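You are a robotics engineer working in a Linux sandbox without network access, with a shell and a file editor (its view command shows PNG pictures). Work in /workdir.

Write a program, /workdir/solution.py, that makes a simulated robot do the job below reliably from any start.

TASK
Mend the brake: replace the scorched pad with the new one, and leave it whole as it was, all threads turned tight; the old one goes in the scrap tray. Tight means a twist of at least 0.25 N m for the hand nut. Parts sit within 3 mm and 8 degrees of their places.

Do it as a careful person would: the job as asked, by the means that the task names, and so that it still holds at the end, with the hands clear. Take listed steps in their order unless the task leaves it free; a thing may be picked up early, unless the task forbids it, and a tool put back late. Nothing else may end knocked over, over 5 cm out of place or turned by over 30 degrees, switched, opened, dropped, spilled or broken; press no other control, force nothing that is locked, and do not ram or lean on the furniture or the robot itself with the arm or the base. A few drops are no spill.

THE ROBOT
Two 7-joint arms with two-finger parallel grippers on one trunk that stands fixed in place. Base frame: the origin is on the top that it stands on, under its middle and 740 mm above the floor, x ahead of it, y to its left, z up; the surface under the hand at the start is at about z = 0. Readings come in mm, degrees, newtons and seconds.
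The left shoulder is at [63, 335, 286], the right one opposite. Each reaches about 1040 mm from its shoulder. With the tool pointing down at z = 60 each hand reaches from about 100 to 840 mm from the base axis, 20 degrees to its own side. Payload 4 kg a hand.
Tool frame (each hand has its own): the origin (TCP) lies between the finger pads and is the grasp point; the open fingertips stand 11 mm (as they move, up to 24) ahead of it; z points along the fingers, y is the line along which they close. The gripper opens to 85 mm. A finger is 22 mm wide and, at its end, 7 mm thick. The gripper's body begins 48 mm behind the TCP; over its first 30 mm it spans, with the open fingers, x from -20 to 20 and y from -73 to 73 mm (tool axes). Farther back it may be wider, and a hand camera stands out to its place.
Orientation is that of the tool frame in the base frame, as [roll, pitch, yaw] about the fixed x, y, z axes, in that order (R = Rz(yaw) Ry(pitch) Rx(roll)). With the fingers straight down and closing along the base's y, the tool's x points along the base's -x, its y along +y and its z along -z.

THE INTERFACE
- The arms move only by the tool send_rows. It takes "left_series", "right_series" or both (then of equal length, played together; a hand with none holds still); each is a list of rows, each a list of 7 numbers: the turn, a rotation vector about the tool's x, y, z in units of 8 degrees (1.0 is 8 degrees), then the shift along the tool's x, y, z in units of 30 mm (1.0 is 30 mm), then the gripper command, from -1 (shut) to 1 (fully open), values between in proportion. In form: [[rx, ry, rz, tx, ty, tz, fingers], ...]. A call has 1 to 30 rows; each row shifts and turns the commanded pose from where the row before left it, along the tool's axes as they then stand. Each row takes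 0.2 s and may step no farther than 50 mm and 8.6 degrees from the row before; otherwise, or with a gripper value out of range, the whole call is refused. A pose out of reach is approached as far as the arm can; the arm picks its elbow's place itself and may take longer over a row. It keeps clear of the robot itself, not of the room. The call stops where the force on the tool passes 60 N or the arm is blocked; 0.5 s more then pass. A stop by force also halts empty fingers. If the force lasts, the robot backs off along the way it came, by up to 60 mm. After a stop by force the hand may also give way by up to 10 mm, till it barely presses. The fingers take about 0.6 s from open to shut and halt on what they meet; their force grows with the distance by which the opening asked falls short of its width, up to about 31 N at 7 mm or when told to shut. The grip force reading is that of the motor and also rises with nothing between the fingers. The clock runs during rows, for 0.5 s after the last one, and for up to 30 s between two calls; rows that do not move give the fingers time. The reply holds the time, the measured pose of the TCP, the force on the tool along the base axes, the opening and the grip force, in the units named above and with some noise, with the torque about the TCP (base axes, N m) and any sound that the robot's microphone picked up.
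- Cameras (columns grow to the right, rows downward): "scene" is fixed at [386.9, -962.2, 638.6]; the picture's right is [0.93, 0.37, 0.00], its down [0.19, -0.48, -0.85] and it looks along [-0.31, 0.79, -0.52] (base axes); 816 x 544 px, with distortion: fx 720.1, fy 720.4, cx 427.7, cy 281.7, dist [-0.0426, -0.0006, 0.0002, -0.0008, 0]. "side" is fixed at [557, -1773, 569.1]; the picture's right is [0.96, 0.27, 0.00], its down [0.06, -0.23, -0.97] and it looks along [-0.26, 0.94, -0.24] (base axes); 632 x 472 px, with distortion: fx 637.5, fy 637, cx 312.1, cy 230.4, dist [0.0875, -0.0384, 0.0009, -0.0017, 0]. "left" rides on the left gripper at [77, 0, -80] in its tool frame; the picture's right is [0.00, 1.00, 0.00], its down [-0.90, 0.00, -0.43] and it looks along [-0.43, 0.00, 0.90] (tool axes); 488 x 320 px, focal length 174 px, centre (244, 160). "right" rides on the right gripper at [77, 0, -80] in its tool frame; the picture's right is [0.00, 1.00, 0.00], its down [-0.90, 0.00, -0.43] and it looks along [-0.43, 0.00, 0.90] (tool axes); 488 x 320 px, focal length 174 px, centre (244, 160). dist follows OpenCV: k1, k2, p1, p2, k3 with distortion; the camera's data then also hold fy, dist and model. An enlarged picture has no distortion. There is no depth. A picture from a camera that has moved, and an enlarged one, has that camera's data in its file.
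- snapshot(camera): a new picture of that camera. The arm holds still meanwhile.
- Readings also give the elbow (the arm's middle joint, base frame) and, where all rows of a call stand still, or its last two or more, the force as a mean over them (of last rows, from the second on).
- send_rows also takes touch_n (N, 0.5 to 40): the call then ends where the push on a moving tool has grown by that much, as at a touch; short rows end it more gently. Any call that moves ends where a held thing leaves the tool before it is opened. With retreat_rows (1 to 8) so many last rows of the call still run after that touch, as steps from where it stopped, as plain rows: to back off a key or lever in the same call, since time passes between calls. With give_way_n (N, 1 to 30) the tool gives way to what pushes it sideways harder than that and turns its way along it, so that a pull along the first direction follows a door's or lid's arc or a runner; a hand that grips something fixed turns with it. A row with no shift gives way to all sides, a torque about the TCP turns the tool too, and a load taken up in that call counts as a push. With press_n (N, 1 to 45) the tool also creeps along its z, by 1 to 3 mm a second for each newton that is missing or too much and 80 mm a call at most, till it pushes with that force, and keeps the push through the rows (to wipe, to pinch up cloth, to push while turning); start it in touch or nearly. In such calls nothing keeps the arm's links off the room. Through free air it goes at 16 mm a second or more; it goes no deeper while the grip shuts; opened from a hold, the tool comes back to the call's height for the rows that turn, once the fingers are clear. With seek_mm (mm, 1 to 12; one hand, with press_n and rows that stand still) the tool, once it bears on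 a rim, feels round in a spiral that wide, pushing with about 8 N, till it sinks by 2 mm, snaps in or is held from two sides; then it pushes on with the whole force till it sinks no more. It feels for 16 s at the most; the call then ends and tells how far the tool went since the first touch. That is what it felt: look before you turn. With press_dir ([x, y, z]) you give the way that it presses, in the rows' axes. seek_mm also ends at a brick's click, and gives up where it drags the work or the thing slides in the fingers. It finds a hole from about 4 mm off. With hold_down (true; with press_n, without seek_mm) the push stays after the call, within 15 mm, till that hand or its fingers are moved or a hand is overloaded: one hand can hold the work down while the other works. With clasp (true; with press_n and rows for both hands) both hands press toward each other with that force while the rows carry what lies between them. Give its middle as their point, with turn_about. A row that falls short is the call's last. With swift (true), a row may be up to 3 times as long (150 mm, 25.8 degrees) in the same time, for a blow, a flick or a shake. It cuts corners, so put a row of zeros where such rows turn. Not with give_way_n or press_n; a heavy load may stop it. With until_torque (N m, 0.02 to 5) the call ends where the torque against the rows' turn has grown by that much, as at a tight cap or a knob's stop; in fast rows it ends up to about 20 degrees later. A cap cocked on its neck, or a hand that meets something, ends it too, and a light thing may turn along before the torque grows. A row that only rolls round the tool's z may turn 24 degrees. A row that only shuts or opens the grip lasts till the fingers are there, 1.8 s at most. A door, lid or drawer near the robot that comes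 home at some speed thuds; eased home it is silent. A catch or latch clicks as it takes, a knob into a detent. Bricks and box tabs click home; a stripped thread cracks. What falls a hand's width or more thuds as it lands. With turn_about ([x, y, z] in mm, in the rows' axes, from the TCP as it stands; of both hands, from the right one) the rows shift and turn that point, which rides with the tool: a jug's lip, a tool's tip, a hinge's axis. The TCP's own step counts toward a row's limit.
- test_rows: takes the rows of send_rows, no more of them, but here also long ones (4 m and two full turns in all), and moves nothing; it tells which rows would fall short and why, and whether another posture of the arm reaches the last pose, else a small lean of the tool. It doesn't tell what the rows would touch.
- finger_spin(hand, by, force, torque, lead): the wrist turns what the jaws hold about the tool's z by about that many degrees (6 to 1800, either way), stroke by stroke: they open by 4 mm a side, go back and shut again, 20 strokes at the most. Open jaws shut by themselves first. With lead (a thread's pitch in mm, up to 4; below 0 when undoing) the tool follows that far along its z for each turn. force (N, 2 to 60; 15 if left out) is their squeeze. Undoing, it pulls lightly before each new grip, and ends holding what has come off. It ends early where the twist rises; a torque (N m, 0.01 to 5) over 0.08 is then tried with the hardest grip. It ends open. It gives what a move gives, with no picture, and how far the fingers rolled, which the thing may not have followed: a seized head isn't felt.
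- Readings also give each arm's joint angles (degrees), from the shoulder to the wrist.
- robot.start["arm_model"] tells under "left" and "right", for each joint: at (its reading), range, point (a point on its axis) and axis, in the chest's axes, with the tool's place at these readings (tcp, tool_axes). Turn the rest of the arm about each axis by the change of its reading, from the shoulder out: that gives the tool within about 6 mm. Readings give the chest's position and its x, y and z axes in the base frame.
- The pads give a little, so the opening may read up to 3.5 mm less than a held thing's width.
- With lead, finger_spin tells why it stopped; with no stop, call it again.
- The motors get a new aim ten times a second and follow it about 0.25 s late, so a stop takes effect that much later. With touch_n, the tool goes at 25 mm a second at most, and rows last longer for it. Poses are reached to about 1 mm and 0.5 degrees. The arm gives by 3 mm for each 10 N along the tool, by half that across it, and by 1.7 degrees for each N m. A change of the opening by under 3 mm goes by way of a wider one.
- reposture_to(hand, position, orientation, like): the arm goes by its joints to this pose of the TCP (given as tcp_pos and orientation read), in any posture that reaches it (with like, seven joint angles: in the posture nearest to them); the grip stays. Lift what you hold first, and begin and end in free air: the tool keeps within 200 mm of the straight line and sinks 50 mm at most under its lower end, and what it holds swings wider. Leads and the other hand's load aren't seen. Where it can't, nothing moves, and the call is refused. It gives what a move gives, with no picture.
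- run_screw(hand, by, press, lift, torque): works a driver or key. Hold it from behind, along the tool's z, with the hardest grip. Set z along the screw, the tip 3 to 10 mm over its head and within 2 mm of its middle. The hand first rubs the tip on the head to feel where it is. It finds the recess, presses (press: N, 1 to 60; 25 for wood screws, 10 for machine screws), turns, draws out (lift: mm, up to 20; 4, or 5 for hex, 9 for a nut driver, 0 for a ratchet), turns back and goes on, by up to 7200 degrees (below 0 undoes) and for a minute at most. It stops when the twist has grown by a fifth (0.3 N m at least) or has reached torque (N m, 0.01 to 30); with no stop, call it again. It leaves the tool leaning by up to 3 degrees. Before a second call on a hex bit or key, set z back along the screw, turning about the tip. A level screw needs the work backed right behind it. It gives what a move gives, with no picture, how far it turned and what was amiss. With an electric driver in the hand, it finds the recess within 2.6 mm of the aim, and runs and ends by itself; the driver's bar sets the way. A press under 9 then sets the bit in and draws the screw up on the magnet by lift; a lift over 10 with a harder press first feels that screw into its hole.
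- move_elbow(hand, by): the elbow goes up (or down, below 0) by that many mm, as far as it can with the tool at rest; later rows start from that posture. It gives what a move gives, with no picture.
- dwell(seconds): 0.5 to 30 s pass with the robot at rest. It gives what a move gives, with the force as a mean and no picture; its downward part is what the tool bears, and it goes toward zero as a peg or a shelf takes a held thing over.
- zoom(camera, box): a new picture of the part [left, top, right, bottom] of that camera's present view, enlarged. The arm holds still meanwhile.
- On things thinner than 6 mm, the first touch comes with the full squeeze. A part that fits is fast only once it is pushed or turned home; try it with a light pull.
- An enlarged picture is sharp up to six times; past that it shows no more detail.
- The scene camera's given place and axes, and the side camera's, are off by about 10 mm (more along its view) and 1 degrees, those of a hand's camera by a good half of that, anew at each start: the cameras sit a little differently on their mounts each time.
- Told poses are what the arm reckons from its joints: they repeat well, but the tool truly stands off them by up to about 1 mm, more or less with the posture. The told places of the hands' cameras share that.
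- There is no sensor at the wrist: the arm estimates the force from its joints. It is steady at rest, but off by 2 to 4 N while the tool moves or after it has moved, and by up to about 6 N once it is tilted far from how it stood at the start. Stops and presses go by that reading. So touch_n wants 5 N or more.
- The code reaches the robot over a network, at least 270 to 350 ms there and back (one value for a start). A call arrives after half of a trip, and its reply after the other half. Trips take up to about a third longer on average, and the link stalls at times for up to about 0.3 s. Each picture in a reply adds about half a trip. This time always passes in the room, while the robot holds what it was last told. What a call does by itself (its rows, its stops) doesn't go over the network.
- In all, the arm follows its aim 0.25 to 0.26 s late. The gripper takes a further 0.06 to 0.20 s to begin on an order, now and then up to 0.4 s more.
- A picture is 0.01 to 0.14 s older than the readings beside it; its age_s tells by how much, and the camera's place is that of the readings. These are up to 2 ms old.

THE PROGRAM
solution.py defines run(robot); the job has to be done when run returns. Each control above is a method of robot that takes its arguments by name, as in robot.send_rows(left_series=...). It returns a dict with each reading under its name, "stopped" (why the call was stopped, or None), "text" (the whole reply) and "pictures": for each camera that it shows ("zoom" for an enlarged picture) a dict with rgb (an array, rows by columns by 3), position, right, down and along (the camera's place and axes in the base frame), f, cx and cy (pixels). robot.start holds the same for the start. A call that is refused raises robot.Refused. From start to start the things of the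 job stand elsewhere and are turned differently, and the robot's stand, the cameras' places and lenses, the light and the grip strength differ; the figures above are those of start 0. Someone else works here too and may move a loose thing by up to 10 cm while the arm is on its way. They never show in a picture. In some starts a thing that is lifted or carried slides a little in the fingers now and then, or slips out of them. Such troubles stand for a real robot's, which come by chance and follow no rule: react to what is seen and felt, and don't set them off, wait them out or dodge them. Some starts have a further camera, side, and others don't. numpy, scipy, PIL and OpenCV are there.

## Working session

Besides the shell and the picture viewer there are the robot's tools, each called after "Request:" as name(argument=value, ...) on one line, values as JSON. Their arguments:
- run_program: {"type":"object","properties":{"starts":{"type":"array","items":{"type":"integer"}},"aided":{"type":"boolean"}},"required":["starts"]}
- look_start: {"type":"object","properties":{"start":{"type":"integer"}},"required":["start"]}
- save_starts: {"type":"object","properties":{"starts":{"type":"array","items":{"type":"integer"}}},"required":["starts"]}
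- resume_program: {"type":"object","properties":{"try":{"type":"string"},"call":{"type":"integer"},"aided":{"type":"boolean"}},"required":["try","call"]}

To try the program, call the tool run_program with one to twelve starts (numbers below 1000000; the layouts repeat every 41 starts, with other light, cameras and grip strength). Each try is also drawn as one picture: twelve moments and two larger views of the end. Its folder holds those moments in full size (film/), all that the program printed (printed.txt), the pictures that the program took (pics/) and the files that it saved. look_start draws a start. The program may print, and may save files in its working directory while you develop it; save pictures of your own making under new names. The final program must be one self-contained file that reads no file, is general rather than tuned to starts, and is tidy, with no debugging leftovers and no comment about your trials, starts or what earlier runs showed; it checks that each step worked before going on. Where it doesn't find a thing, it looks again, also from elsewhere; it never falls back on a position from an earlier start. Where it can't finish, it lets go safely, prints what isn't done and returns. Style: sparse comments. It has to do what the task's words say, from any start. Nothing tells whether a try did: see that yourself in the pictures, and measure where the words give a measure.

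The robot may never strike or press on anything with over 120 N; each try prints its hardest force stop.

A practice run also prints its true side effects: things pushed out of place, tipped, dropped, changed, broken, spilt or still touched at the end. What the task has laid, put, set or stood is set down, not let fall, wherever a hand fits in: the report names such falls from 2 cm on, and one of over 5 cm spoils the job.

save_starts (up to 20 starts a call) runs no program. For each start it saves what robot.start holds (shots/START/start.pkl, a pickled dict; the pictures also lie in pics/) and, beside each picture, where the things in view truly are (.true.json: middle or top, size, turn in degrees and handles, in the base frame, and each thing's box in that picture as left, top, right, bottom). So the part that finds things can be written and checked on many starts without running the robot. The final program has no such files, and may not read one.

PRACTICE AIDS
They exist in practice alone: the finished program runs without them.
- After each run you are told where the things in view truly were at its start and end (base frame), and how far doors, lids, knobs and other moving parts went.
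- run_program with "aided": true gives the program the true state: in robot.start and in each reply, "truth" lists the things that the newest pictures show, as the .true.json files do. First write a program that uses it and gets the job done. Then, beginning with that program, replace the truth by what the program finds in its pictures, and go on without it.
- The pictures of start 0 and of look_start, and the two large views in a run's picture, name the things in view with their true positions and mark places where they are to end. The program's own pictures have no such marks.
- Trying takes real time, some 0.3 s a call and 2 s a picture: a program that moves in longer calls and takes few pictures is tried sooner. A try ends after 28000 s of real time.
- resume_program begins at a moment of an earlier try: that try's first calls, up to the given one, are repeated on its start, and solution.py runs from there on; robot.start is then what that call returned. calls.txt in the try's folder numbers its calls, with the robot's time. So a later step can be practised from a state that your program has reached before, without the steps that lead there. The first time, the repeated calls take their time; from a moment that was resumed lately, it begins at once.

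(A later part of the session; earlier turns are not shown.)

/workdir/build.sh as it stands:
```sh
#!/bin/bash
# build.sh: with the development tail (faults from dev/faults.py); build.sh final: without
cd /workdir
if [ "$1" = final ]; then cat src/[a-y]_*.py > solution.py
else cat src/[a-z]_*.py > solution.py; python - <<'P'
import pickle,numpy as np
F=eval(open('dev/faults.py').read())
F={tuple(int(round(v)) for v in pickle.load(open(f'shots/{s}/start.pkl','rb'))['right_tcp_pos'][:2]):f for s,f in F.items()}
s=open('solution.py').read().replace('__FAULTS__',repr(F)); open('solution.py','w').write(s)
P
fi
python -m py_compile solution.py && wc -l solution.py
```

```bash
cd /workdir && cat src/z_dev.py; cat dev/faults.py; cat dev/util.py; cat dev/L; ls dev; cat dev/dry.py
```

```text
# ======== development only
import traceback as _tb, pickle as _pickle, time as _time
np.set_printoptions(precision=1, suppress=True, linewidth=220)
_S = {"clock": 0, "n": 0, "truth": {}, "job": None, "met": [], "rec": [], "faults": []}
_FAULTS = __FAULTS__


def _fmt(a):
    if isinstance(a, Lie):
        return "%s tilt %.0f/%.0f" % (a.middle, a.tilt, a.towards)
    return "%.2f" % a if isinstance(a, (float, np.floating)) else a.name if isinstance(a, Part) else str(a)


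def note(*a):
    _print("[%d %.0f]" % (_S["n"], _S["clock"]), *map(_fmt, a), file=_log, flush=True)


_print, _log = print, open("log.txt", "w")


def print(*a):
    note("PRINT", *a)
    _print("[%d]" % _S["n"], *[str(x)[-300:] for x in a])
    e = __import__("sys").exc_info()[1]
    if e is not None and not isinstance(e, Trouble):
        note("TRACE", _tb.format_exc())


def _true(part):
    t = _S["truth"].get(part.name)
    return t and (t["centre"], t["tilt"], t["yaw"])


def _wrap(owner, name, after=None, before=None):
    f = owner[name] if isinstance(owner, dict) else getattr(owner, name)

    def g(*a, **k):
        if before:
            before(*a, **k)
        r = f(*a, **k)
        if after:
            after(r, *a, **k)
        return r
    if isinstance(owner, dict):
        owner[name] = g
    else:
        setattr(owner, name, g)


def _mets():
    m, _S["met"] = _S["met"], []
    return "met " + " ".join("%.2f" % v for v in m)


def _keep(kind, views, part, arg, r):
    _S["rec"].append(dict(kind=kind, n=_S["n"], part=part.name, truth=_S["truth"].get(part.name), arg=arg, got=r and vars(r),
                          views=[dict(n=v._n, eye=v.eye, axes=v.axes, grey=v.grey, free=np.packbits(v.free > 0)) for v in views]))


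_G = globals()
_wrap(View, "__init__", lambda r, v, p: setattr(v, "_n", p.get("_n", 0)))
_wrap(_G, "fit", lambda r, *a: _S["met"].append(r[2]) if len(a) < 6 or len(a[5]) > 2 else None)
_wrap(_G, "measure_shifted", lambda r, v, p, lie, half: (note("shifted", p, lie.middle, half, "->", r, _mets(), "true", _true(p)),
                                                         _keep("shifted", [v], p, (vars(lie), half), r)), lambda *a: _mets())
_wrap(_G, "measure_tumbled", lambda r, v, p, m: (note("tumbled", p, len(m), "->", r, _mets(), "true", _true(p)),
                                                 _keep("tumbled", v, p, m.astype(np.float16), r)), lambda *a: _mets())
_wrap(_G, "align", lambda r, *a: note("align", *r))
_wrap(_G, "vote", lambda r, v, *a, **k: note("vote", len(v), [p[:2] for p in r]))
_wrap(HandCamera, "calibrate", lambda r, c, *a: note("mount", c.eye - HAND_CAMERA, _mets()), lambda *a: _mets())
_wrap(Lookout, "place_brake", lambda r, j, *a: note("room", j.room.brake, "leaflet", j.room.leaflet, "reach", j.room.reach))
_wrap(Lookout, "centre_on_nut", lambda r, j: note("centred", j.room.brake, j.main.camera.eye - HAND_CAMERA, _true(NUT)))
_wrap(Job, "achieve", None, lambda j, s, *a: note("STEP", s.__name__, *a))
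_wrap(Job, "__init__", lambda r, j, robot: _S.update(job=j))
_wrap(Arm, "feel_down", lambda r, a, h, *f: note("felt", h, r, a.hold and a.hold.part, a.hold and a.held_middle()))
_wrap(Arm, "take_hold", lambda r, a, p, lie: (note("HOLD", a.name, p, a.hold.offset, a.hold.lean, a.width), _S.update(holds=_S.get("holds", []) + [p.name], rows=0)))
_wrap(Arm, "lose_hold", None, lambda a: note("DROP", a.hold.part, a.held_middle()))


class _Spy:
    def __init__(self, robot):
        self._r, self.start, self.Refused = robot, robot.start, robot.Refused
        key = tuple(np.round(robot.start["right_tcp_pos"][:2]).astype(int))
        _S["faults"] = [list(f) for k, fs in _FAULTS.items() if norm(np.subtract(k, key)) < 2.5 for f in fs]

    def _fault(self, kw):
        """(part, n-th hold, rows into the carry, lean): opens the fingers for a moment."""
        job = _S["job"]
        hold = job and job.arm.hold
        if not hold or len(kw) > 1:
            return kw
        (side, rows), = kw.items()
        for f in _S["faults"]:
            if f[0] == hold.part.name and _S["holds"].count(f[0]) == f[1] and _S["rows"] + len(rows) > f[2]:
                _S["faults"].remove(f)
                k = max(f[2] - _S["rows"], 0)
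                note("INJECT", f)
                tip = [[0, np.sign(f[3]), 0, 0, 0, 0, -1]] * int(abs(f[3]) / 8)
                back = [[0, -np.sign(f[3]), 0, 0, 0, 0, -1]] * len(tip)
                loose = [[0, 0, 0, 0, 0, 0, (hold.part.width + 7) / 42.5 - 1]] + [[0] * 6 + [(hold.part.width + 7) / 42.5 - 1]] * 3
                for part in (rows[:k], tip, loose, [r[:6] + loose[0][6:] for r in back]):
                    if part:
                        self._r.send_rows(**{side: part})
                        _S["n"] += 1
                return {side: [[0, 0, 0, 0, 0, 0, -1]]}
        _S["rows"] += len(rows)
        return kw

    def __getattr__(self, name):
        def call(**kw):
            if name == "send_rows":
                kw = self._fault(kw)
            r = getattr(self._r, name)(**kw)
            _S["n"] += 1
            _S["clock"] = r.get("clock", _S["clock"])
            for p in r.get("pictures", {}).values():
                p["_n"] = _S["n"]
            for t in r.get("truth", []):
                if "centre" in t:
                    old = _S["truth"].get(t["name"])
                    if old and t["name"] != "pad" and norm(np.subtract(old["centre"], t["centre"])) > 8 and max(old["foot_top_z"][0], t["foot_top_z"][0]) < 2:
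                        note("MOVED", t["name"], old["centre"], t["centre"], "last seen", old["n"])
                    t["n"] = _S["n"]
                    _S["truth"][t["name"]] = t
            if name == "test_rows":
                if "fall short" in r["text"]:
                    note("   test:", r["text"][:170])
            elif name not in ("zoom", "snapshot"):
                h = kw.get("hand") or ("left" if "left_series" in kw else "right")
                extra = [l[:150] for l in r["text"].split("\n") if not l.startswith(("left_", "right_", "chest", "clock")) and "joints allow" not in l]
                opts = {k: v for k, v in kw.items() if not k.endswith("series") and k not in ("hand", "press_dir")}
                note("  ", name[:4], h[0], len(kw.get(h + "_series", [])), opts or "", r[h + "_tcp_pos"], np.array(r[h + "_orientation"]), "F", r[h + "_contact_force"],
                     "Tz", r[h + "_torque"][2], "w", r[h + "_gripper_width"], "q3", r[h + "_joint angles"][2], extra or "")
            return r
        return call


_run = run


def run(robot):
    try:
        _run(_Spy(robot))
    except Exception:
        print(_tb.format_exc())
    _pickle.dump(_S["rec"], open("rec.pkl", "wb"))
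{}
import sys,json,glob,pickle,time,cv2,numpy as np
np.set_printoptions(precision=1,suppress=True,linewidth=200)
src=''.join(open(f).read() for f in sorted(glob.glob('/workdir/src/[a-y]_*.py')))
open('/workdir/dev/sol.py','w').write(src)
from sol import *
def truth(s):
    T={}
    for f in sorted(glob.glob(f'/workdir/shots/{s}/pics/*.true.json')):
        for t in json.load(open(f))['things']:
            T[t['name']]=np.array([*t.get('centre',t.get('top'))[:2],t['yaw']])
    return T
def start(s): return pickle.load(open(f'/workdir/shots/{s}/start.pkl','rb'))
def pic(f):
    c=json.load(open(f+'.json')); c['rgb']=cv2.imread(f+'.png')[:,:,::-1]; return c
def tool_of(c):
    C=np.array([c['right'],c['down'],c['along']]).T; N=np.array([[0,1,0],[-.9027,0,-.4304],[-.4304,0,.9027]]).T
    R=C@N.T; return R,np.array(c['position'])-R@[77,0,-80]
def draw(v,body,axes,origin,im=None,col=(0,255,0),k=1):
    if im is None:
        im=(255*v.rgb[:,:,::-1]**.7*(0.6+0.4*v.free[...,None])).astype(np.uint8).copy(); im=cv2.resize(im,None,fx=k,fy=k)
    for u in v.project(body.edges(v,axes,origin)[0]@axes.T+origin): cv2.circle(im,(int((u[0]+.5)*k),int((u[1]+.5)*k)),1 if k>1 else 0,col,-1)
    return im
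def tile(ims,cols,out='/workdir/pics/t.png',k=1):
    h=max(i.shape[0] for i in ims); w=max(i.shape[1] for i in ims)
    ims=[np.pad(i,((0,h-i.shape[0]),(0,w-i.shape[1]),(0,0))) for i in ims]
    while len(ims)%cols: ims.append(ims[0]*0)
    im=np.vstack([np.hstack(ims[i:i+cols]) for i in range(0,len(ims),cols)])
    cv2.imwrite(out,cv2.resize(im,None,fx=k,fy=k,interpolation=cv2.INTER_AREA))
#!/bin/bash
# L run from to
awk -v a=$2 -v b=$3 '{n=substr($1,2)+0} n>=a && n<=b' /workdir/runs/$1/log.txt | sed -e 's/the commanded pose.*//; s/ q3 [-0-9.]*//; s/the force on the tool changed.*/touch/; s/  */ /g; s/ Tz [-0-9.]*//' | cut -c1-${4:-170}
L
d0.txt
d1.txt
dbg.py
dry.py
e1.py
e2.py
e3.py
e4.py
e5.py
explib.py
faults.py
load.py
mapv.py
measure.py
measure2.py
shape.py
shape2.py
sol.py
src_old
t_coarse.py
t_f.py
t_fine.py
tile.py
util.py
"""Planner dry run: perfect kinematic robot, vision replaced by truth."""
from util import *
import sol, traceback, io, contextlib
LEAF={3:None}
class Fake:
    class Refused(Exception): pass
    def __init__(s,n):
        s.start=start(n); s.r={k:v for k,v in s.start.items() if k not in('pictures',)}; s.t=0; s.width=None; s.log=[]
        s.P={h:(Rotation.from_euler('xyz',s.r[h+'_orientation'],degrees=True).as_matrix(),np.array(s.r[h+'_tcp_pos'])) for h in('left','right')}
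    def upd(s,h):
        R,p=s.P[h]; s.r[h+'_tcp_pos']=p; s.r[h+'_orientation']=Rotation.from_matrix(R).as_euler('xyz',degrees=True)
        sh=np.array([60,330 if h=='left' else -330,286.]); w=p-WRIST*R[:,2]; s.r[h+'_elbow']=highest_elbow(sh,w)
        q=list(s.r[h+'_joint angles']); q[6]=wrap(bearing(R[:,1])+90-bearing(w-sh))*(-1 if h=='left' else 1); s.r[h+'_joint angles']=q
    def send_rows(s,**kw):
        h='left' if 'left_series' in kw else 'right'; R,p=s.P[h]; rows=kw[h+'_series']; assert len(rows)<=30
        st=None; p0=p
        for r in rows:
            r=np.array(r); assert norm(r[3:6])*30<=50 and (norm(r[:3])*8<=8.6 or (r[0]==r[1]==0 and abs(r[2])*8<=24)),r
            p=p+R@r[3:6]*30; R=R@Rotation.from_rotvec(r[:3]*8,degrees=True).as_matrix(); s.t+=.2
        arm=[a for a in s.job.arms if a.name==h][0]
        if 'touch_n' in kw and arm.hold: p=p+6*UP; st="row's line"
        s.P[h]=R,p; s.upd(h); s.t+=.9; w=(rows[-1][6]+1)*42.5
        s.r[h+'_gripper_width']=w if w>1 else s.width
        return {**s.r,'stopped':st,'text':''}
    def test_rows(s,**kw):
        assert len(list(kw.values())[0])<=30; return {'text':''}
    def move_elbow(s,hand,by): s.upd(hand); return s.r
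    def finger_spin(s,**kw): return {**s.r,'stopped':'rose to the torque'}
def dry(n,verbose=False):
    T=truth(n); f=Fake(n); sol.note=lambda *a:None; sol.record=lambda *a:None; sol.dropped=sol.record
    class J(Job):
        def survey(s):
            room=s.room
            for arm in s.arms:
                _,y,_,hd,_=arm.pose(); arm.send(arm.rows_to(np.array([250,np.clip(y,-500,500),380,hd,0])))
            near=T['hand nut'][:2]; s.main=max(s.arms,key=lambda a:norm(a.shoulder[:2]-near)); s.main.other.stand_aside([near]); v=s.look_round(near)
            f.log.append('views %d park %s'%(len(v),s.main.other.polar(s.main.other.pose())[:2]))
            room.brake=T['hand nut'].copy(); room.tray=T['scrap tray']
            room.leaflet=T.get('leaflet',np.array([near[0]-260,near[1],90.])); room.surveyed=True; room.loose[NEW_PAD]=at(T['new pad'])
            assert s.overlook(s.main,room.loose[NEW_PAD])
        def sight(s,arm,part,spot,half=0): return spot
        def find_tray(s,v): pass
        def bench_view(s,a): pass
        def centre_on_nut(s):
            low,high=s.swing(); f.log.append('swing %d'%(high-low))
            goals=grasps(NUT,s.stud+NUT.seat*UP,np.linspace(low,high,10),[0.0]); s.main.go(goals,0.5*(goals[:,3]-low),45,(),NUT.width+16)
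        def follows_pull(s,h,p): return h>102
        def stroke(s,hd,push=0,pull=0,**o):
            f.width=NUT.width; a,e=Job.stroke(s,hd,push,0 if push else pull); return a,('touch' if o and s.main.pose()[2]<119 else e)
        def look_in_brake(s):
            goals=np.c_[np.tile(s.stud+165*UP,(24,1)),HEADINGS,0*HEADINGS]; goals[:,:3]-=25*level(HEADINGS); s.main.go(goals)
            class V:
                def shown(_,c,p): d=np.eye(6)[POCKET]; return (d if c=='black' else 1-d),1
            return V(),in_base(POCKETS,s.room.brake)+22*UP
        def set_down(s,arm,spots,cost):
            p=arm.hold.part; Job.set_down(s,arm,spots,cost); f.log.append('%s:%s %s'%(arm.name[0],p.name.split()[-1],s.room.loose[p][:2].round().astype(int)))
        def repeat(s,step,*a): return step(*a)
    Arm.look=lambda *a:None; Arm.calibrate=lambda *a:None
    def shut(a,part,spot): f.width=part.width; a.open(SHUT); a.note_hold(part,spot)
    Arm.shut=shut; Arm.seek=lambda a,w=0:None
    t0=time.time(); job=J(f); f.job=job; res='ok'
    try:
        for name,step,*args in job.steps():
            step(*args)
            if step==job.scrap: f.log.append('lean %d tray %d'%(job.pocket_grasp[4],job.main.pose()[4]))
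    except Exception as e: res='FAIL %s: %s'%(name,e if isinstance(e,Trouble) else traceback.format_exc())
    print(n,res,'%.0fs cpu %.0f'%(f.t,time.time()-t0),'; '.join(f.log),flush=True); return job
POCKET=5
if __name__=='__main__':
    for n in eval(sys.argv[1]): dry(n)
```

```bash
cd /workdir && ./build.sh
```

```text
1906 solution.py
```

Request:
run_program(starts=[0,1], aided=true)

```text
start 0: the program ran to its end; ended at 533 s after 257 calls; force stops 0; side effects: none; picture: runs/014_start0/film.png
truly, at the start (base frame, mm): new pad middle [150.0, -355.0, 10.0], turned 147.0 degrees; pad middle [137.0, -208.0, 32.0], turned -45.0 degrees; pressure plate middle [106.0, -177.0, 52.0], turned -45.0 degrees; brake spring middle [106.0, -177.0, 73.0], turned -45.0 degrees; thrust collar middle [106.0, -177.0, 88.0], turned -45.0 degrees; hand nut middle [106.0, -177.0, 102.0], turned -45.0 degrees; scorched pad middle [95.0, -219.0, 32.0], turned -45.0 degrees; scrap tray top [259.0, -286.0, 4.0], turned -175.0 degrees; leaflet middle [323.0, -2.0, 133.0], turned -39.0 degrees
truly, at the end (base frame, mm): new pad middle [94.0, -220.0, 32.0], turned -112.0 degrees; pad middle [137.0, -208.0, 32.0], turned -45.0 degrees; pad middle [149.0, -166.0, 32.0], turned -45.0 degrees; pressure plate middle [106.0, -176.0, 53.0], turned 89.0 degrees; brake spring middle [107.0, -177.0, 73.0], turned -31.0 degrees; thrust collar middle [106.0, -177.0, 88.0], turned -45.0 degrees; hand nut middle [-14.0, -107.0, 9.0], turned -102.0 degrees; scorched pad middle [258.0, -288.0, 14.0], turned -40.0 degrees; scrap tray top [259.0, -286.0, 4.0], turned -175.0 degrees; leaflet middle [323.0, -2.0, 133.0], turned -39.0 degrees
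[155] Setback: the hand nut has been moved.
[227] Setback: the hand nut is out of reach.
[231] Setback: the hand nut is out of reach.
[235] Setback: the hand nut is out of reach.
[239] Setback: the hand nut is out of reach.
[243] Setback: the hand nut is out of reach.
[247] Setback: the hand nut is out of reach.
[251] Setback: the hand nut is out of reach.
[255] Setback: the hand nut is out of reach.
[255] Not done: screw the hand nut tight; check the scrap tray; move the hand clear

start 1: the program ran to its end; ended at 556 s after 308 calls; force stops 2, the hardest at 64 N; side effects: none; picture: runs/014_start1/film.png
truly, at the start (base frame, mm): new pad middle [446.0, -549.0, 10.0], turned -177.0 degrees; pad middle [243.0, -314.0, 32.0], turned -45.0 degrees; pad middle [255.0, -272.0, 32.0], turned -45.0 degrees; pad middle [223.0, -240.0, 32.0], turned -45.0 degrees; pad middle [181.0, -252.0, 32.0], turned -45.0 degrees; pressure plate middle [212.0, -283.0, 52.0], turned -45.0 degrees; brake spring middle [212.0, -283.0, 73.0], turned -45.0 degrees; thrust collar middle [212.0, -283.0, 88.0], turned -45.0 degrees; hand nut middle [212.0, -283.0, 102.0], turned -45.0 degrees; scorched pad middle [201.0, -325.0, 32.0], turned -45.0 degrees; scrap tray top [343.0, -363.0, 4.0], turned 52.0 degrees; leaflet middle [412.0, -86.0, 133.0], turned -30.0 degrees; scrap tray middle [343.0, -363.0, 15.0], turned 52.0 degrees
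truly, at the end (base frame, mm): new pad middle [446.0, -549.0, 10.0], turned -177.0 degrees; pad middle [243.0, -314.0, 32.0], turned -45.0 degrees; pad middle [255.0, -272.0, 32.0], turned -45.0 degrees; pad middle [223.0, -240.0, 32.0], turned -45.0 degrees; pad middle [181.0, -251.0, 32.0], turned -42.0 degrees; pad middle [169.0, -295.0, 32.0], turned -46.0 degrees; pressure plate middle [82.0, -154.0, 11.0], turned -60.0 degrees; brake spring middle [333.0, -223.0, 10.0], turned -89.0 degrees; thrust collar middle [402.0, -273.0, 5.0], turned -77.0 degrees; hand nut middle [-18.0, -214.0, 9.0], turned 113.0 degrees; scorched pad middle [342.0, -359.0, 14.0], turned -3.0 degrees; scrap tray top [343.0, -363.0, 4.0], turned 52.0 degrees; leaflet middle [412.0, -86.0, 133.0], turned -30.0 degrees
[94] Setback: the hand nut has been moved.
[115] Setback: the hand nut is not to be found.
[156] Setback: the brake spring has been moved.
[191] Setback: the left arm was stopped: stopped in row 6 (left hand): the arm was blocked (hand on something outside); the commanded pose is now the measured one.
[194] Setback: the left arm was stopped: stopped in row 7 (left hand): the arm was blocked (hand on something outside); the commanded pose is now the measured one.
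[197] Setback: the left arm was stopped: stopped in row 6 (left hand): the force on the tool passed its limit at 64 N (the readings are from after the stop); the commanded pose is now the measured one.
[200] Setback: the new pad slipped out of the fingers.
[221] Setback: the new pad is not to be found.
[253] Setback: the fingers did not get hold of the new pad.
[283] Setback: the fingers did not get hold of the new pad.
[306] Setback: the new pad is out of reach.
[306] Not done: put in the new pad; put in the pressure plate; put in the brake spring; put in the thrust collar; screw the hand nut tight; check the scrap tray; move the hand clear
```

```bash
cd /workdir && dev/L 014_start0 0 260 210 | grep -v "^\[[0-9 ]*\] send" | head -150
```

```text
[0 0] STEP survey
[0 0] mount [-7.9 1.2 13.6] met 0.89
[0 0] mount [-4.1 -2. 0.5] met 0.94
[3 4] mount [-7.7 1.5 13.8] met 0.83
[6 7] mount [-4. -2.3 0.7] met 0.85
[10 7] vote 8 [array([ 102., -180.])]
[13 20] move r 0 {'by': 300} [-22.4, -803.6, 305.1] [-179.9 0. 120.1] F [-1.3, 1.3, -0.7] w 85.10 ['right hand out of reach, approached as far as the arm can: row 1']
[24 33] align [ 106.9 -179. 44.5] 0.90
[24 33] align [ 107.2 -175.8 44.6] 0.92
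[24 33] align [ 104.4 -176.8 44.6] 0.92
[24 33] room [ 104.4 -176.8 -45.4] leaflet [325.9 -1.7 -40.1] reach [590.9 395.9 587. 232.2]
[24 33] STEP find_tray
[24 33] vote 13 [array([ 258., -288.]), array([ 300., -348.])]
[24 33] align [ 259.9 -286.6 5.6] 0.80
[24 33] align [ 259.7 -288.3 5.3] 0.97
[24 33] align [ 256.1 -285.7 5.4] 0.95
[24 33] align [ 258.1 -288.1 4.9] 0.98
[24 33] align [ 258.7 -286. 4.2] 0.96
[24 33] align [ 254. -284.7 4.9] 0.86
[24 33] STEP find_new_pad
[27 43] vote 9 [array([ 150., -348.]), array([ 84., -108.])]
[33 54] tumbled new pad 3924 -> [ 150.2 -354.5 14.5] tilt 0/0 met 0.86 0.81 0.81 0.82 0.82 0.81 true ([150.0, -355.0, 10.0], 0, 147.0)
[33 54] STEP make_room
[33 54] STEP g
[36 65] shifted hand nut [ 104.4 -176.8 102. ] 10 -> [ 104.9 -177. 102. ] tilt 0/0 met 0.79 true ([106.0, -177.0, 102.0], 0, -45.0)
[39 72] shifted hand nut [ 104.4 -176.8 102. ] 10 -> [ 107.5 -177.1 102. ] tilt 0/0 met 0.88 true ([106.0, -177.0, 102.0], 0, -45.0)
[39 72] centred [ 106.2 -177.1 -45.4] [-6.4 1.6 13.8] ([106.0, -177.0, 102.0], 0, -45.0)
[39 72] STEP take_off hand nut
[42 81] felt 118.17 -0.57 None None
[77 186] HOLD left hand nut [ 0. 0. 18.9] -0.00 41.20
[79 189] move l 0 {'by': 300} [105.9, -176.8, 146.7] [-180. 0. 65.3] F [1.4, 0.4, -1.5] w 41.20 ['left hand out of reach, approached as far as the arm can: row 1']
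[82 198] felt 17.90 8.70 hand nut [ -14. -107.7 7.7]
[85 201] shifted hand nut [ -14. -107.7 9. ] 20 -> [ -14.1 -107.1 9. ] tilt 0/0 met 0.79 true ([-14.0, -107.0, 9.0], 0, -102.0)
[85 201] STEP take_off thrust collar
[88 204] shifted hand nut [ -14.1 -107.1 9. ] 8 -> [ -14.9 -104.9 9. ] tilt 0/0 met 0.97 true ([-14.0, -107.0, 9.0], 0, -102.0)
[89 207] felt 107.57 -0.07 None None
[90 209] HOLD left thrust collar [-0. 0. 20.] -0.00 38.00
[94 217] felt 15.00 9.80 thrust collar [ 276.4 -186.5 4.8]
[97 220] shifted thrust collar [ 276.4 -186.5 5. ] 20 -> [ 276.6 -186.3 5. ] tilt 0/0 met 0.73 true ([276.0, -186.0, 5.0], 0, -60.0)
[97 220] STEP take_off brake spring
[100 223] shifted hand nut [ -14.1 -107.1 9. ] 8 -> [ -14.7 -105.1 9. ] tilt 0/0 met 0.96 true ([-14.0, -107.0, 9.0], 0, -102.0)
[100 223] shifted thrust collar [ 276.6 -186.3 5. ] 8 -> [ 278.2 -187.2 5. ] tilt 0/0 met 1.00 true ([276.0, -186.0, 5.0], 0, -60.0)
[101 228] felt 89.64 -0.24 None None
[102 230] HOLD left brake spring [-0.3 -0. 16.9] -0.00 33.20
[106 239] felt 16.90 10.00 brake spring [ 225.7 -117.3 10. ]
[109 242] shifted brake spring [ 225.7 -117.3 10. ] 20 -> [ 227.6 -116.7 10. ] tilt 0/0 met 0.81 true ([227.0, -117.0, 10.0], 0, -120.0)
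[109 242] STEP take_off pressure plate
[112 246] shifted hand nut [ -14.1 -107.1 9. ] 8 -> [ -14.3 -106.1 9. ] tilt 0/0 met 0.88 true ([-14.0, -107.0, 9.0], 0, -102.0)
[112 246] shifted thrust collar [ 276.6 -186.3 5. ] 8 -> [ 278.8 -188. 5. ] tilt 0/0 met 1.00 true ([276.0, -186.0, 5.0], 0, -60.0)
[112 246] shifted brake spring [ 227.6 -116.7 10. ] 8 -> [ 230. -117.6 10. ] tilt 0/0 met 0.80 true ([227.0, -117.0, 10.0], 0, -120.0)
[113 251] felt 72.31 0.69 None None
[114 253] HOLD left pressure plate [ 0.1 0. 21. ] 0.00 37.60
[116 259] move l 0 {'by': 300} [106.6, -177.6, 150.2] [ 179.8 0.1 -164.8] F [0.1, -1.3, -5.2] w 37.60 ['left hand out of reach, approached as far as the arm can: row 1']
[119 268] felt 21.50 11.60 pressure plate [ -63.2 -248.5 12.1]
[122 270] shifted pressure plate [ -63.2 -248.5 10.5] 20 -> [ -63.6 -249.1 10.5] tilt 0/0 met 0.65 true ([-63.0, -249.0, 11.0], 0, -65.0)
[122 270] STEP find_scorched_pad
[125 275] align [ 105.8 -177.8 14.5] 0.82
[125 275] STEP scrap
[128 283] shifted hand nut [ -14.1 -107.1 9. ] 8 -> [ -16.2 -104.5 9. ] tilt 0/0 met 0.71 true ([-14.0, -107.0, 9.0], 0, -102.0)
[128 283] shifted thrust collar [ 276.6 -186.3 5. ] 8 -> [ 277.1 -187.2 5. ] tilt 0/0 met 1.00 true ([276.0, -186.0, 5.0], 0, -60.0)
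[128 283] shifted brake spring [ 227.6 -116.7 10. ] 8 -> None met 0.00 true ([227.0, -117.0, 10.0], 0, -120.0)
[128 283] shifted brake spring [ 227.6 -116.7 10. ] 110 -> None met 0.44 true ([227.0, -117.0, 10.0], 0, -120.0)
[128 283] shifted pressure plate [ -63.6 -249.1 10.5] 8 -> [ -66.6 -248.2 10.5] tilt 0/0 met 0.89 true ([-63.0, -249.0, 11.0], 0, -65.0)
[129 286] felt 56.13 -0.73 None None
[130 288] HOLD left scorched pad [ 0.6 -0. 23.7] 0.00 27.90
[134 292] vote 1 [array([ 264., -282.]), array([ 192., -294.])]
[134 292] align [ 259.4 -286.1 4.6] 0.85
[135 297] felt 27.70 10.10 scorched pad [ 257.8 -288.1 14.1]
[138 300] shifted scorched pad [ 257.8 -288.1 14. ] 20 -> [ 257.5 -288.6 14. ] tilt 0/0 met 0.97 true ([258.0, -288.0, 14.0], 0, -40.0)
[138 300] STEP put_in new pad
[141 304] shifted hand nut [ -14.1 -107.1 9. ] 8 -> None met 0.00 true ([-14.0, -107.0, 9.0], 0, -102.0)
[141 304] shifted hand nut [ -14.1 -107.1 9. ] 110 -> None met 0.52 true ([-14.0, -107.0, 9.0], 0, -102.0)
[141 304] shifted thrust collar [ 276.6 -186.3 5. ] 8 -> None met 0.00 true ([276.0, -186.0, 5.0], 0, -60.0)
[141 304] shifted thrust collar [ 276.6 -186.3 5. ] 110 -> None met 0.44 true ([276.0, -186.0, 5.0], 0, -60.0)
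[141 304] shifted brake spring [ 227.6 -116.7 10. ] 8 -> None met 0.00 true ([227.0, -117.0, 10.0], 0, -120.0)
[141 304] shifted brake spring [ 227.6 -116.7 10. ] 110 -> None met 0.33 true ([227.0, -117.0, 10.0], 0, -120.0)
[141 304] shifted pressure plate [ -63.6 -249.1 10.5] 8 -> [ -67.6 -244.4 10.5] tilt 0/0 met 0.86 true ([-63.0, -249.0, 11.0], 0, -65.0)
[142 304] shifted new pad [ 150.2 -354.5 14.5] 12.00 -> [ 153.3 -353.1 14.5] tilt 0/0 met 0.82 true ([150.0, -355.0, 10.0], 0, 147.0)
[144 309] felt 38.10 0.40 None None
[145 310] HOLD left new pad [-0.2 -0. 24.5] -12.00 27.90
[149 321] felt 23.92 14.48 new pad [166.4 -66.8 14.5]
[152 323] shifted new pad [166.4 -66.8 10. ] 20 -> [166.4 -63.3 10. ] tilt 0/0 met 0.99 true ([166.0, -63.0, 10.0], 0, 28.0)
[155 326] shifted hand nut [ -14.1 -107.1 9. ] 8 -> None met 0.33 true ([-14.0, -107.0, 9.0], 0, -102.0)
[155 326] shifted hand nut [ -14.1 -107.1 9. ] 110 -> [48.5 -0.7 9. ] tilt 0/0 met 0.50 true ([-14.0, -107.0, 9.0], 0, -102.0)
[155 326] PRINT Setback: the hand nut has been moved.
[158 330] vote 1 [array([-54., 30.]), array([-30., -36.])]
[164 338] tumbled hand nut 3844 -> [ 6.5 20. 21.9] tilt 114/68 met 0.72 0.67 0.67 0.67 0.66 0.74 true ([-14.0, -107.0, 9.0], 0, -102.0)
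[167 346] shifted thrust collar [ 276.6 -186.3 5. ] 8 -> [ 278.1 -189.3 5. ] tilt 0/0 met 0.90 true ([276.0, -186.0, 5.0], 0, -60.0)
[167 346] shifted brake spring [ 227.6 -116.7 10. ] 8 -> [ 228.8 -118.4 10. ] tilt 0/0 met 0.98 true ([227.0, -117.0, 10.0], 0, -120.0)
[167 346] shifted pressure plate [ -63.6 -249.1 10.5] 8 -> None met 0.00 true ([-63.0, -249.0, 11.0], 0, -65.0)
[167 346] shifted pressure plate [ -63.6 -249.1 10.5] 110 -> None met 0.36 true ([-63.0, -249.0, 11.0], 0, -65.0)
[168 346] shifted new pad [166.4 -63.3 10. ] 12.00 -> [166.6 -63.5 10. ] tilt 0/0 met 0.99 true ([166.0, -63.0, 10.0], 0, 28.0)
[170 351] felt 34.13 0.37 None None
[171 352] HOLD left new pad [ 0.1 0. 24.1] 0.00 27.90
[176 367] felt 50.10 6.00 new pad [ 94.8 -219.8 32. ]
[179 370] shifted new pad [ 94.4 -219.5 32. ] 12.00 -> [ 94.6 -219.8 32. ] tilt 0/0 met 0.78 true ([95.0, -220.0, 32.0], 0, -112.0)
[179 370] STEP put_in pressure plate
[182 376] shifted thrust collar [ 276.6 -186.3 5. ] 8 -> None met 0.00 true ([276.0, -186.0, 5.0], 0, -60.0)
[182 376] shifted thrust collar [ 276.6 -186.3 5. ] 110 -> None met 0.00 true ([276.0, -186.0, 5.0], 0, -60.0)
[182 376] shifted brake spring [ 227.6 -116.7 10. ] 8 -> None met 0.00 true ([227.0, -117.0, 10.0], 0, -120.0)
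[182 376] shifted brake spring [ 227.6 -116.7 10. ] 110 -> None met 0.00 true ([227.0, -117.0, 10.0], 0, -120.0)
[183 376] shifted pressure plate [ -63.6 -249.1 10.5] 12.00 -> [ -63.4 -248.9 10.5] tilt 0/0 met 0.62 true ([-63.0, -249.0, 11.0], 0, -65.0)
[185 381] felt 30.31 -0.31 None None
[186 383] HOLD left pressure plate [-0.3 0. 19.7] -0.00 37.60
[191 399] felt 66.20 8.20 pressure plate [ 106.4 -176.6 54.7]
[193 418] felt 66.20 6.20 pressure plate [ 108.2 -175.9 52.7]
[196 421] shifted pressure plate [ 106.2 -177.1 52.5] 12.00 -> [ 106. -176.8 52.5] tilt 0/0 met 0.69 true ([106.0, -176.0, 53.0], 0, 89.0)
[196 421] STEP put_in brake spring
[197 424] move l 0 {'by': 300} [107.8, -175.3, 149.2] [-179.6 -0.8 -162.9] F [-0.2, 0.3, 0.0] w 52.80 ['left hand out of reach, approached as far as the arm can: row 1']
[200 426] shifted thrust collar [ 276.6 -186.3 5. ] 8 -> [ 276.9 -187.8 5. ] tilt 0/0 met 0.89 true ([276.0, -186.0, 5.0], 0, -60.0)
[201 426] shifted brake spring [ 227.6 -116.7 10. ] 12.00 -> [ 227.3 -116.6 10. ] tilt 0/0 met 0.78 true ([227.0, -117.0, 10.0], 0, -120.0)
[203 431] felt 26.64 0.36 None None
[204 433] HOLD left brake spring [-0.3 -0. 16.9] 0.00 34.80
[208 443] felt 83.90 6.10 brake spring [ 106.6 -176.9 73.1]
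[211 446] shifted brake spring [ 106.2 -177.1 73. ] 12.00 -> [ 106.4 -177. 73. ] tilt 0/0 met 0.71 true ([107.0, -177.0, 73.0], 0, -31.0)
[211 446] STEP put_in thrust collar
[215 449] shifted thrust collar [ 276.6 -186.3 5. ] 12.00 -> [ 276.5 -186.2 5. ] tilt 0/0 met 0.74 true ([276.0, -186.0, 5.0], 0, -60.0)
[217 454] felt 24.57 0.13 None None
[218 456] HOLD left thrust collar [-0.5 0. 19.6] -0.00 38.00
[222 464] felt 101.60 6.00 thrust collar [ 105.9 -176.9 88. ]
[225 466] shifted thrust collar [ 106.2 -177.1 88. ] 12.00 -> [ 105.9 -177.2 88. ] tilt 0/0 met 0.69 true ([106.0, -177.0, 88.0], 0, -45.0)
[225 466] STEP tighten
[227 477] PRINT Setback: the hand nut is out of reach.
[231 485] PRINT Setback: the hand nut is out of reach.
[235 493] PRINT Setback: the hand nut is out of reach.
[239 500] PRINT Setback: the hand nut is out of reach.
[243 508] PRINT Setback: the hand nut is out of reach.
[247 516] PRINT Setback: the hand nut is out of reach.
[251 523] PRINT Setback: the hand nut is out of reach.
[255 531] PRINT Setback: the hand nut is out of reach.
[255 531] PRINT Not done: screw the hand nut tight; check the scrap tray; move the hand clear
```

View /workdir/runs/014_start0/film.png

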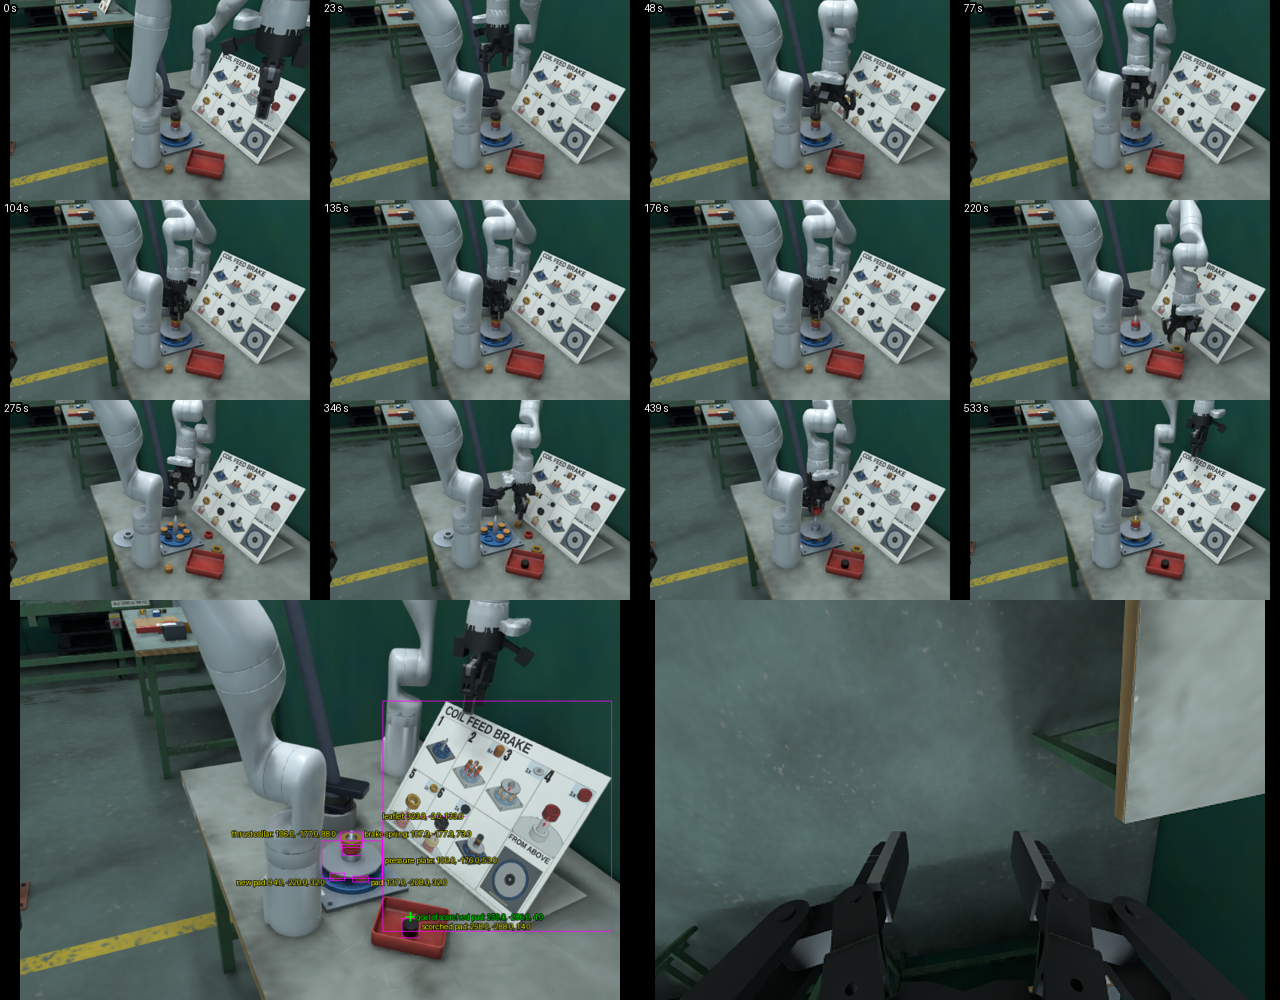

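```bash
cd /workdir && dev/L 014_start1 0 200 190 | grep -v "^\[[0-9 ]*\] send" | grep -v " 8 -> \[" | head -150; dev/L 014_start1 180 200 200 | grep send
```

```text
[0 0] STEP survey
[0 0] mount [-5.5 -3.8 4.4] met 0.89
[0 0] mount [-1.2 1.3 -7.8] met 0.97
[3 3] mount [-5.1 -3.5 4.8] met 0.82
[6 6] mount [-1.3 1. -7.9] met 0.84
[10 6] vote 8 [array([ 210., -282.])]
[13 18] move r 0 {'by': 300} [-179.6, -746.1, 305.0] [180. 0.1 101.9] F [0.6, -0.2, 0.1] w 85.20 ['right hand out of reach, approached as far as the arm can: row 1']
[24 32] align [ 213.2 -284.3 44.5] 0.91
[24 32] align [ 212.2 -281.4 44.7] 0.94
[24 32] align [ 209.9 -283.6 44.8] 0.94
[24 32] room [ 209.9 -283.6 -45.2] leaflet [411.5 -86.9 -28.7] reach [591.1 469.9 586.4 232.1]
[24 32] STEP find_tray
[24 32] vote 13 [array([ 342., -366.]), array([ 390., -312.])]
[24 32] align [ 339.7 -364.8 51.9] 0.97
[24 32] align [ 342. -368.4 51.6] 0.78
[24 32] align [ 343.1 -366.2 51.8] 0.95
[24 32] align [ 336.6 -368.6 53.1] 0.91
[24 32] align [ 343.8 -364.1 51.6] 0.91
[24 32] align [ 342.1 -359.6 51.3] 0.66
[24 32] align [ 340. -362.1 52. ] 0.84
[24 32] STEP find_new_pad
[27 41] vote 9 [array([ 438., -546.]), array([ 162., -228.])]
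[33 50] tumbled new pad 7519 -> [ 207.2 -280.6 45.2] tilt 64/160 met 0.62 0.60 0.57 0.58 0.58 0.53 true ([446.0, -549.0, 10.0], 0, -177.0)
[33 50] STEP make_room
[33 50] STEP g
[36 56] shifted hand nut [ 209.9 -283.6 102. ] 10 -> [ 210.8 -282.9 102. ] tilt 0/0 met 0.78 true ([212.0, -283.0, 102.0], 0, -45.0)
[39 62] shifted hand nut [ 209.9 -283.6 102. ] 10 -> [ 212.3 -282.2 102. ] tilt 0/0 met 0.77 true ([212.0, -283.0, 102.0], 0, -45.0)
[39 62] centred [ 211.7 -282.9 -45.2] [-4.3 -3.3 4.8] ([212.0, -283.0, 102.0], 0, -45.0)
[39 62] STEP take_off hand nut
[42 67] felt 118.17 0.23 None None
[71 169] HOLD left hand nut [ 0. -0. 22.5] 0.00 42.00
[73 173] move l 0 {'by': 300} [211.5, -282.9, 151.2] [179.9 0.1 68.8] F [-0.3, 0.5, -1.5] w 42.00 ['left hand out of reach, approached as far as the arm can: row 1']
[76 180] felt 21.50 6.30 hand nut [ -18.3 -213.5 5.3]
[79 183] shifted hand nut [ -18.3 -213.5 9. ] 20 -> [ -18.2 -213.8 9. ] tilt 0/0 met 0.78 true ([-18.0, -214.0, 9.0], 0, 113.0)
[79 183] STEP take_off thrust collar
[83 190] felt 107.57 -0.57 None None
[84 192] HOLD left thrust collar [-0.1 -0. 19.2] -0.00 38.40
[88 201] felt 14.20 10.30 thrust collar [ 401.9 -273.3 5.3]
[91 204] shifted thrust collar [ 401.9 -273.3 5. ] 20 -> [ 401.9 -273.5 5. ] tilt 0/0 met 0.75 true ([402.0, -273.0, 5.0], 0, -77.0)
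[91 204] STEP take_off brake spring
[94 207] shifted hand nut [ -18.2 -213.8 9. ] 8 -> None met 0.00 true ([-18.0, -214.0, 9.0], 0, 113.0)
[94 207] shifted hand nut [ -18.2 -213.8 9. ] 110 -> [ 95.5 -313.3 9. ] tilt 0/0 met 0.60 true ([-18.0, -214.0, 9.0], 0, 113.0)
[94 207] PRINT Setback: the hand nut has been moved.
[97 211] vote 1 [array([ 96., -312.]), array([-192., 48.])]
[103 217] tumbled hand nut 5795 -> None met 0.49 0.58 0.49 0.51 0.46 0.43 true ([-18.0, -214.0, 9.0], 0, 113.0)
[109 232] tumbled hand nut 3844 -> None met 0.45 0.49 0.41 0.50 0.43 0.36 true ([-18.0, -214.0, 9.0], 0, 113.0)
[115 244] tumbled hand nut 11453 -> None met 0.60 0.46 0.49 0.56 0.48 0.57 true ([-18.0, -214.0, 9.0], 0, 113.0)
[115 244] PRINT Setback: the hand nut is not to be found.
[120 251] vote 4 [array([ -18., -210.]), array([ 90., -300.])]
[126 260] tumbled hand nut 3844 -> [ -17.5 -213.1 9. ] tilt 0/0 met 0.84 0.86 0.77 0.79 0.83 0.87 true ([-18.0, -214.0, 9.0], 0, 113.0)
[130 270] felt 89.64 -0.84 None None
[131 272] HOLD left brake spring [ 0.6 0. 16.5] 0.00 34.00
[135 281] felt 16.50 10.00 brake spring [ 332. -223. 10.]
[138 284] shifted brake spring [ 332. -223. 10.] 20 -> [ 332.7 -222.2 10. ] tilt 0/0 met 0.90 true ([333.0, -223.0, 10.0], 0, -89.0)
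[138 284] STEP take_off pressure plate
[142 292] felt 72.31 0.79 None None
[143 294] HOLD left pressure plate [ 0.5 0. 20.3] 0.00 37.60
[147 305] felt 20.80 10.30 pressure plate [ 81.4 -153.2 10.8]
[150 308] shifted pressure plate [ 81.4 -153.2 10.5] 20 -> [ 81.6 -153.5 10.5] tilt 0/0 met 0.75 true ([82.0, -154.0, 11.0], 0, -60.0)
[150 308] STEP find_scorched_pad
[153 312] align [ 211.5 -283. 14.6] 0.86
[153 312] STEP scrap
[156 316] shifted hand nut [ -17.5 -213.1 9. ] 8 -> None met 0.52 true ([-18.0, -214.0, 9.0], 0, 113.0)
[156 316] shifted hand nut [ -17.5 -213.1 9. ] 110 -> None met 0.47 true ([-18.0, -214.0, 9.0], 0, 113.0)
[156 316] shifted brake spring [ 332.7 -222.2 10. ] 8 -> None met 0.00 true ([333.0, -223.0, 10.0], 0, -89.0)
[156 316] shifted brake spring [ 332.7 -222.2 10. ] 110 -> [ 356.9 -297.2 10. ] tilt 0/0 met 0.64 true ([333.0, -223.0, 10.0], 0, -89.0)
[156 316] PRINT Setback: the brake spring has been moved.
[161 322] vote 3 [array([ 336., -222.]), array([ 390., -408.])]
[167 329] tumbled brake spring 5670 -> [ 332.6 -223.4 10. ] tilt 0/0 met 0.88 0.68 0.87 0.82 0.71 0.62 true ([333.0, -223.0, 10.0], 0, -89.0)
[170 334] shifted hand nut [ -17.5 -213.1 9. ] 8 -> None met 0.45 true ([-18.0, -214.0, 9.0], 0, 113.0)
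[170 334] shifted hand nut [ -17.5 -213.1 9. ] 110 -> None met 0.50 true ([-18.0, -214.0, 9.0], 0, 113.0)
[170 334] shifted pressure plate [ 81.6 -153.5 10.5] 8 -> None met 0.98 true ([82.0, -154.0, 11.0], 0, -60.0)
[170 334] shifted pressure plate [ 81.6 -153.5 10.5] 110 -> None met 0.41 true ([82.0, -154.0, 11.0], 0, -60.0)
[170 334] shifted brake spring [ 332.6 -223.4 10. ] 8 -> None met 0.00 true ([333.0, -223.0, 10.0], 0, -89.0)
[170 334] shifted brake spring [ 332.6 -223.4 10. ] 110 -> [ 353.7 -299.4 10. ] tilt 0/0 met 0.61 true ([333.0, -223.0, 10.0], 0, -89.0)
[171 338] felt 56.13 -0.83 None None
[172 339] HOLD left scorched pad [-0.3 0. 24.7] 0.00 27.20
[176 344] vote 1 [array([ 354., -360.]), array([ 300., -408.])]
[176 344] align [ 342.4 -359.1 51.6] 0.68
[179 347] vote 1 [array([ 348., -360.]), array([ 294., -408.])]
[179 347] align [ 341.9 -359.4 51.9] 0.78
[180 352] felt 30.35 9.75 scorched pad [ 342.9 -360.3 15.6]
[183 356] shifted scorched pad [ 342.9 -360.3 14. ] 20 -> [ 341.8 -358.5 14. ] tilt 0/0 met 0.95 true ([342.0, -359.0, 14.0], 0, -3.0)
[183 356] STEP put_in new pad
[186 362] shifted hand nut [ -17.5 -213.1 9. ] 8 -> None met 0.00 true ([-18.0, -214.0, 9.0], 0, 113.0)
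[186 362] shifted hand nut [ -17.5 -213.1 9. ] 110 -> None met 0.34 true ([-18.0, -214.0, 9.0], 0, 113.0)
[187 362] shifted new pad [ 207.2 -280.6 45.2] 12.00 -> None met 0.59 true ([446.0, -549.0, 10.0], 0, -177.0)
[189 369] felt 63.30 -0.90 None None
[190 370] HOLD left new pad [ 0.5 0. 17. ] 63.82 20.00
[191 373] PRINT Setback: the left arm was stopped: stopped in row 6 (left hand): the arm was blocked (hand on something outside); 
[192 376] move l 0 {'by': 300} [208.3, -281.9, 62.5] [179.6 -2.7 160.2] F [1.0, 1.6, 0.1] w 20.00 ['left hand out of reach, approached as far as the arm can: row 1', 'stops so far: 1']
[194 380] PRINT Setback: the left arm was stopped: stopped in row 7 (left hand): the arm was blocked (hand on something outside); 
[195 380] test: left hand would fall short: row 7, 8, 9, 10, 11, 12 (row 7: the arm would meet the other arm; short by 31.0 mm and 7.0 degrees; another posture of the arm reaches the las
[197 385] PRINT Setback: the left arm was stopped: stopped in row 6 (left hand): the force on the tool passed its limit at 64 N (the readings are from after the stop); 
[199 390] DROP new pad [ 190. -278.5 51.9]
[200 392] PRINT Setback: the new pad slipped out of the fingers.
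[180 352] send l 20 {'touch_n': 7} [341.3, -357.6, 40.1] [180. -8. -59.7] F [1.2, 1.1, -0.9] w 27.20 ["stopped in row 20 (left hand): touch
[181 354] send l 1 [341.3, -357.5, 39.9] [180. -8. -59.7] F [1.3, 0.7, -1.3] w 39.20 
[182 356] send l 5 [341.4, -357.0, 107.8] [180. -8. -59.7] F [0.7, 0.5, 0.2] w 39.20 
[185 362] send l 20 [208.8, -281.7, 145.8] [-179.9 0. 159.5] F [1.2, 1.7, -0.8] w 39.20 
[188 364] send l 1 [208.2, -280.8, 147.0] [-179.9 -0.1 159.6] F [0.8, 2.2, -1.0] w 39.20 
[189 369] send l 21 {'touch_n': 8.0} [207.6, -281.2, 62.4] [180. -0.2 159.6] F [1.6, -0.7, -1.1] w 39.20 
[190 370] send l 1 [207.5, -281.4, 62.2] [-179.9 -0.2 159.6] F [1.7, -0.7, -1.0] w 20.00 
[191 373] send l 6 [208.2, -281.9, 62.5] [179.5 -2.5 160.1] F [0.2, -1.7, 0.1] w 20.00 ['stops so far: 1', 'stopped in row 6 (left hand): the arm was blocked (hand on something outside); 
[194 380] send l 18 [206.3, -281.3, 63.4] [-179.7 -2.4 164.3] F [-0.3, 1.7, -0.7] w 19.60 ['stops so far: 2', 'stopped in row 7 (left hand): the arm was blocked (hand on something outside); 
[197 385] send l 17 [201.2, -279.5, 65.0] [179.6 1.3 160.3] F [2.8, 13.3, 27.2] w 20.00 ['stops so far: 3, the hardest at 64 N', 'stopped in row 6 (left hand): the force on the tool passed its limit a
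[199 390] send l 17 [190.2, -276.9, 68.9] [-174.8 3. 159.2] F [-10.4, 6.9, 6.8] w 0.00 ['stops so far: 4, the hardest at 64 N', 'stopped in row 5 (left hand): the force on the tool passed its limit at
[200 392] send l 1 [190.6, -277.0, 68.8] [-174.6 1.8 159.3] F [1.1, 1.4, -1.0] w 38.80 ['stops so far: 4, the hardest at 64 N']
```

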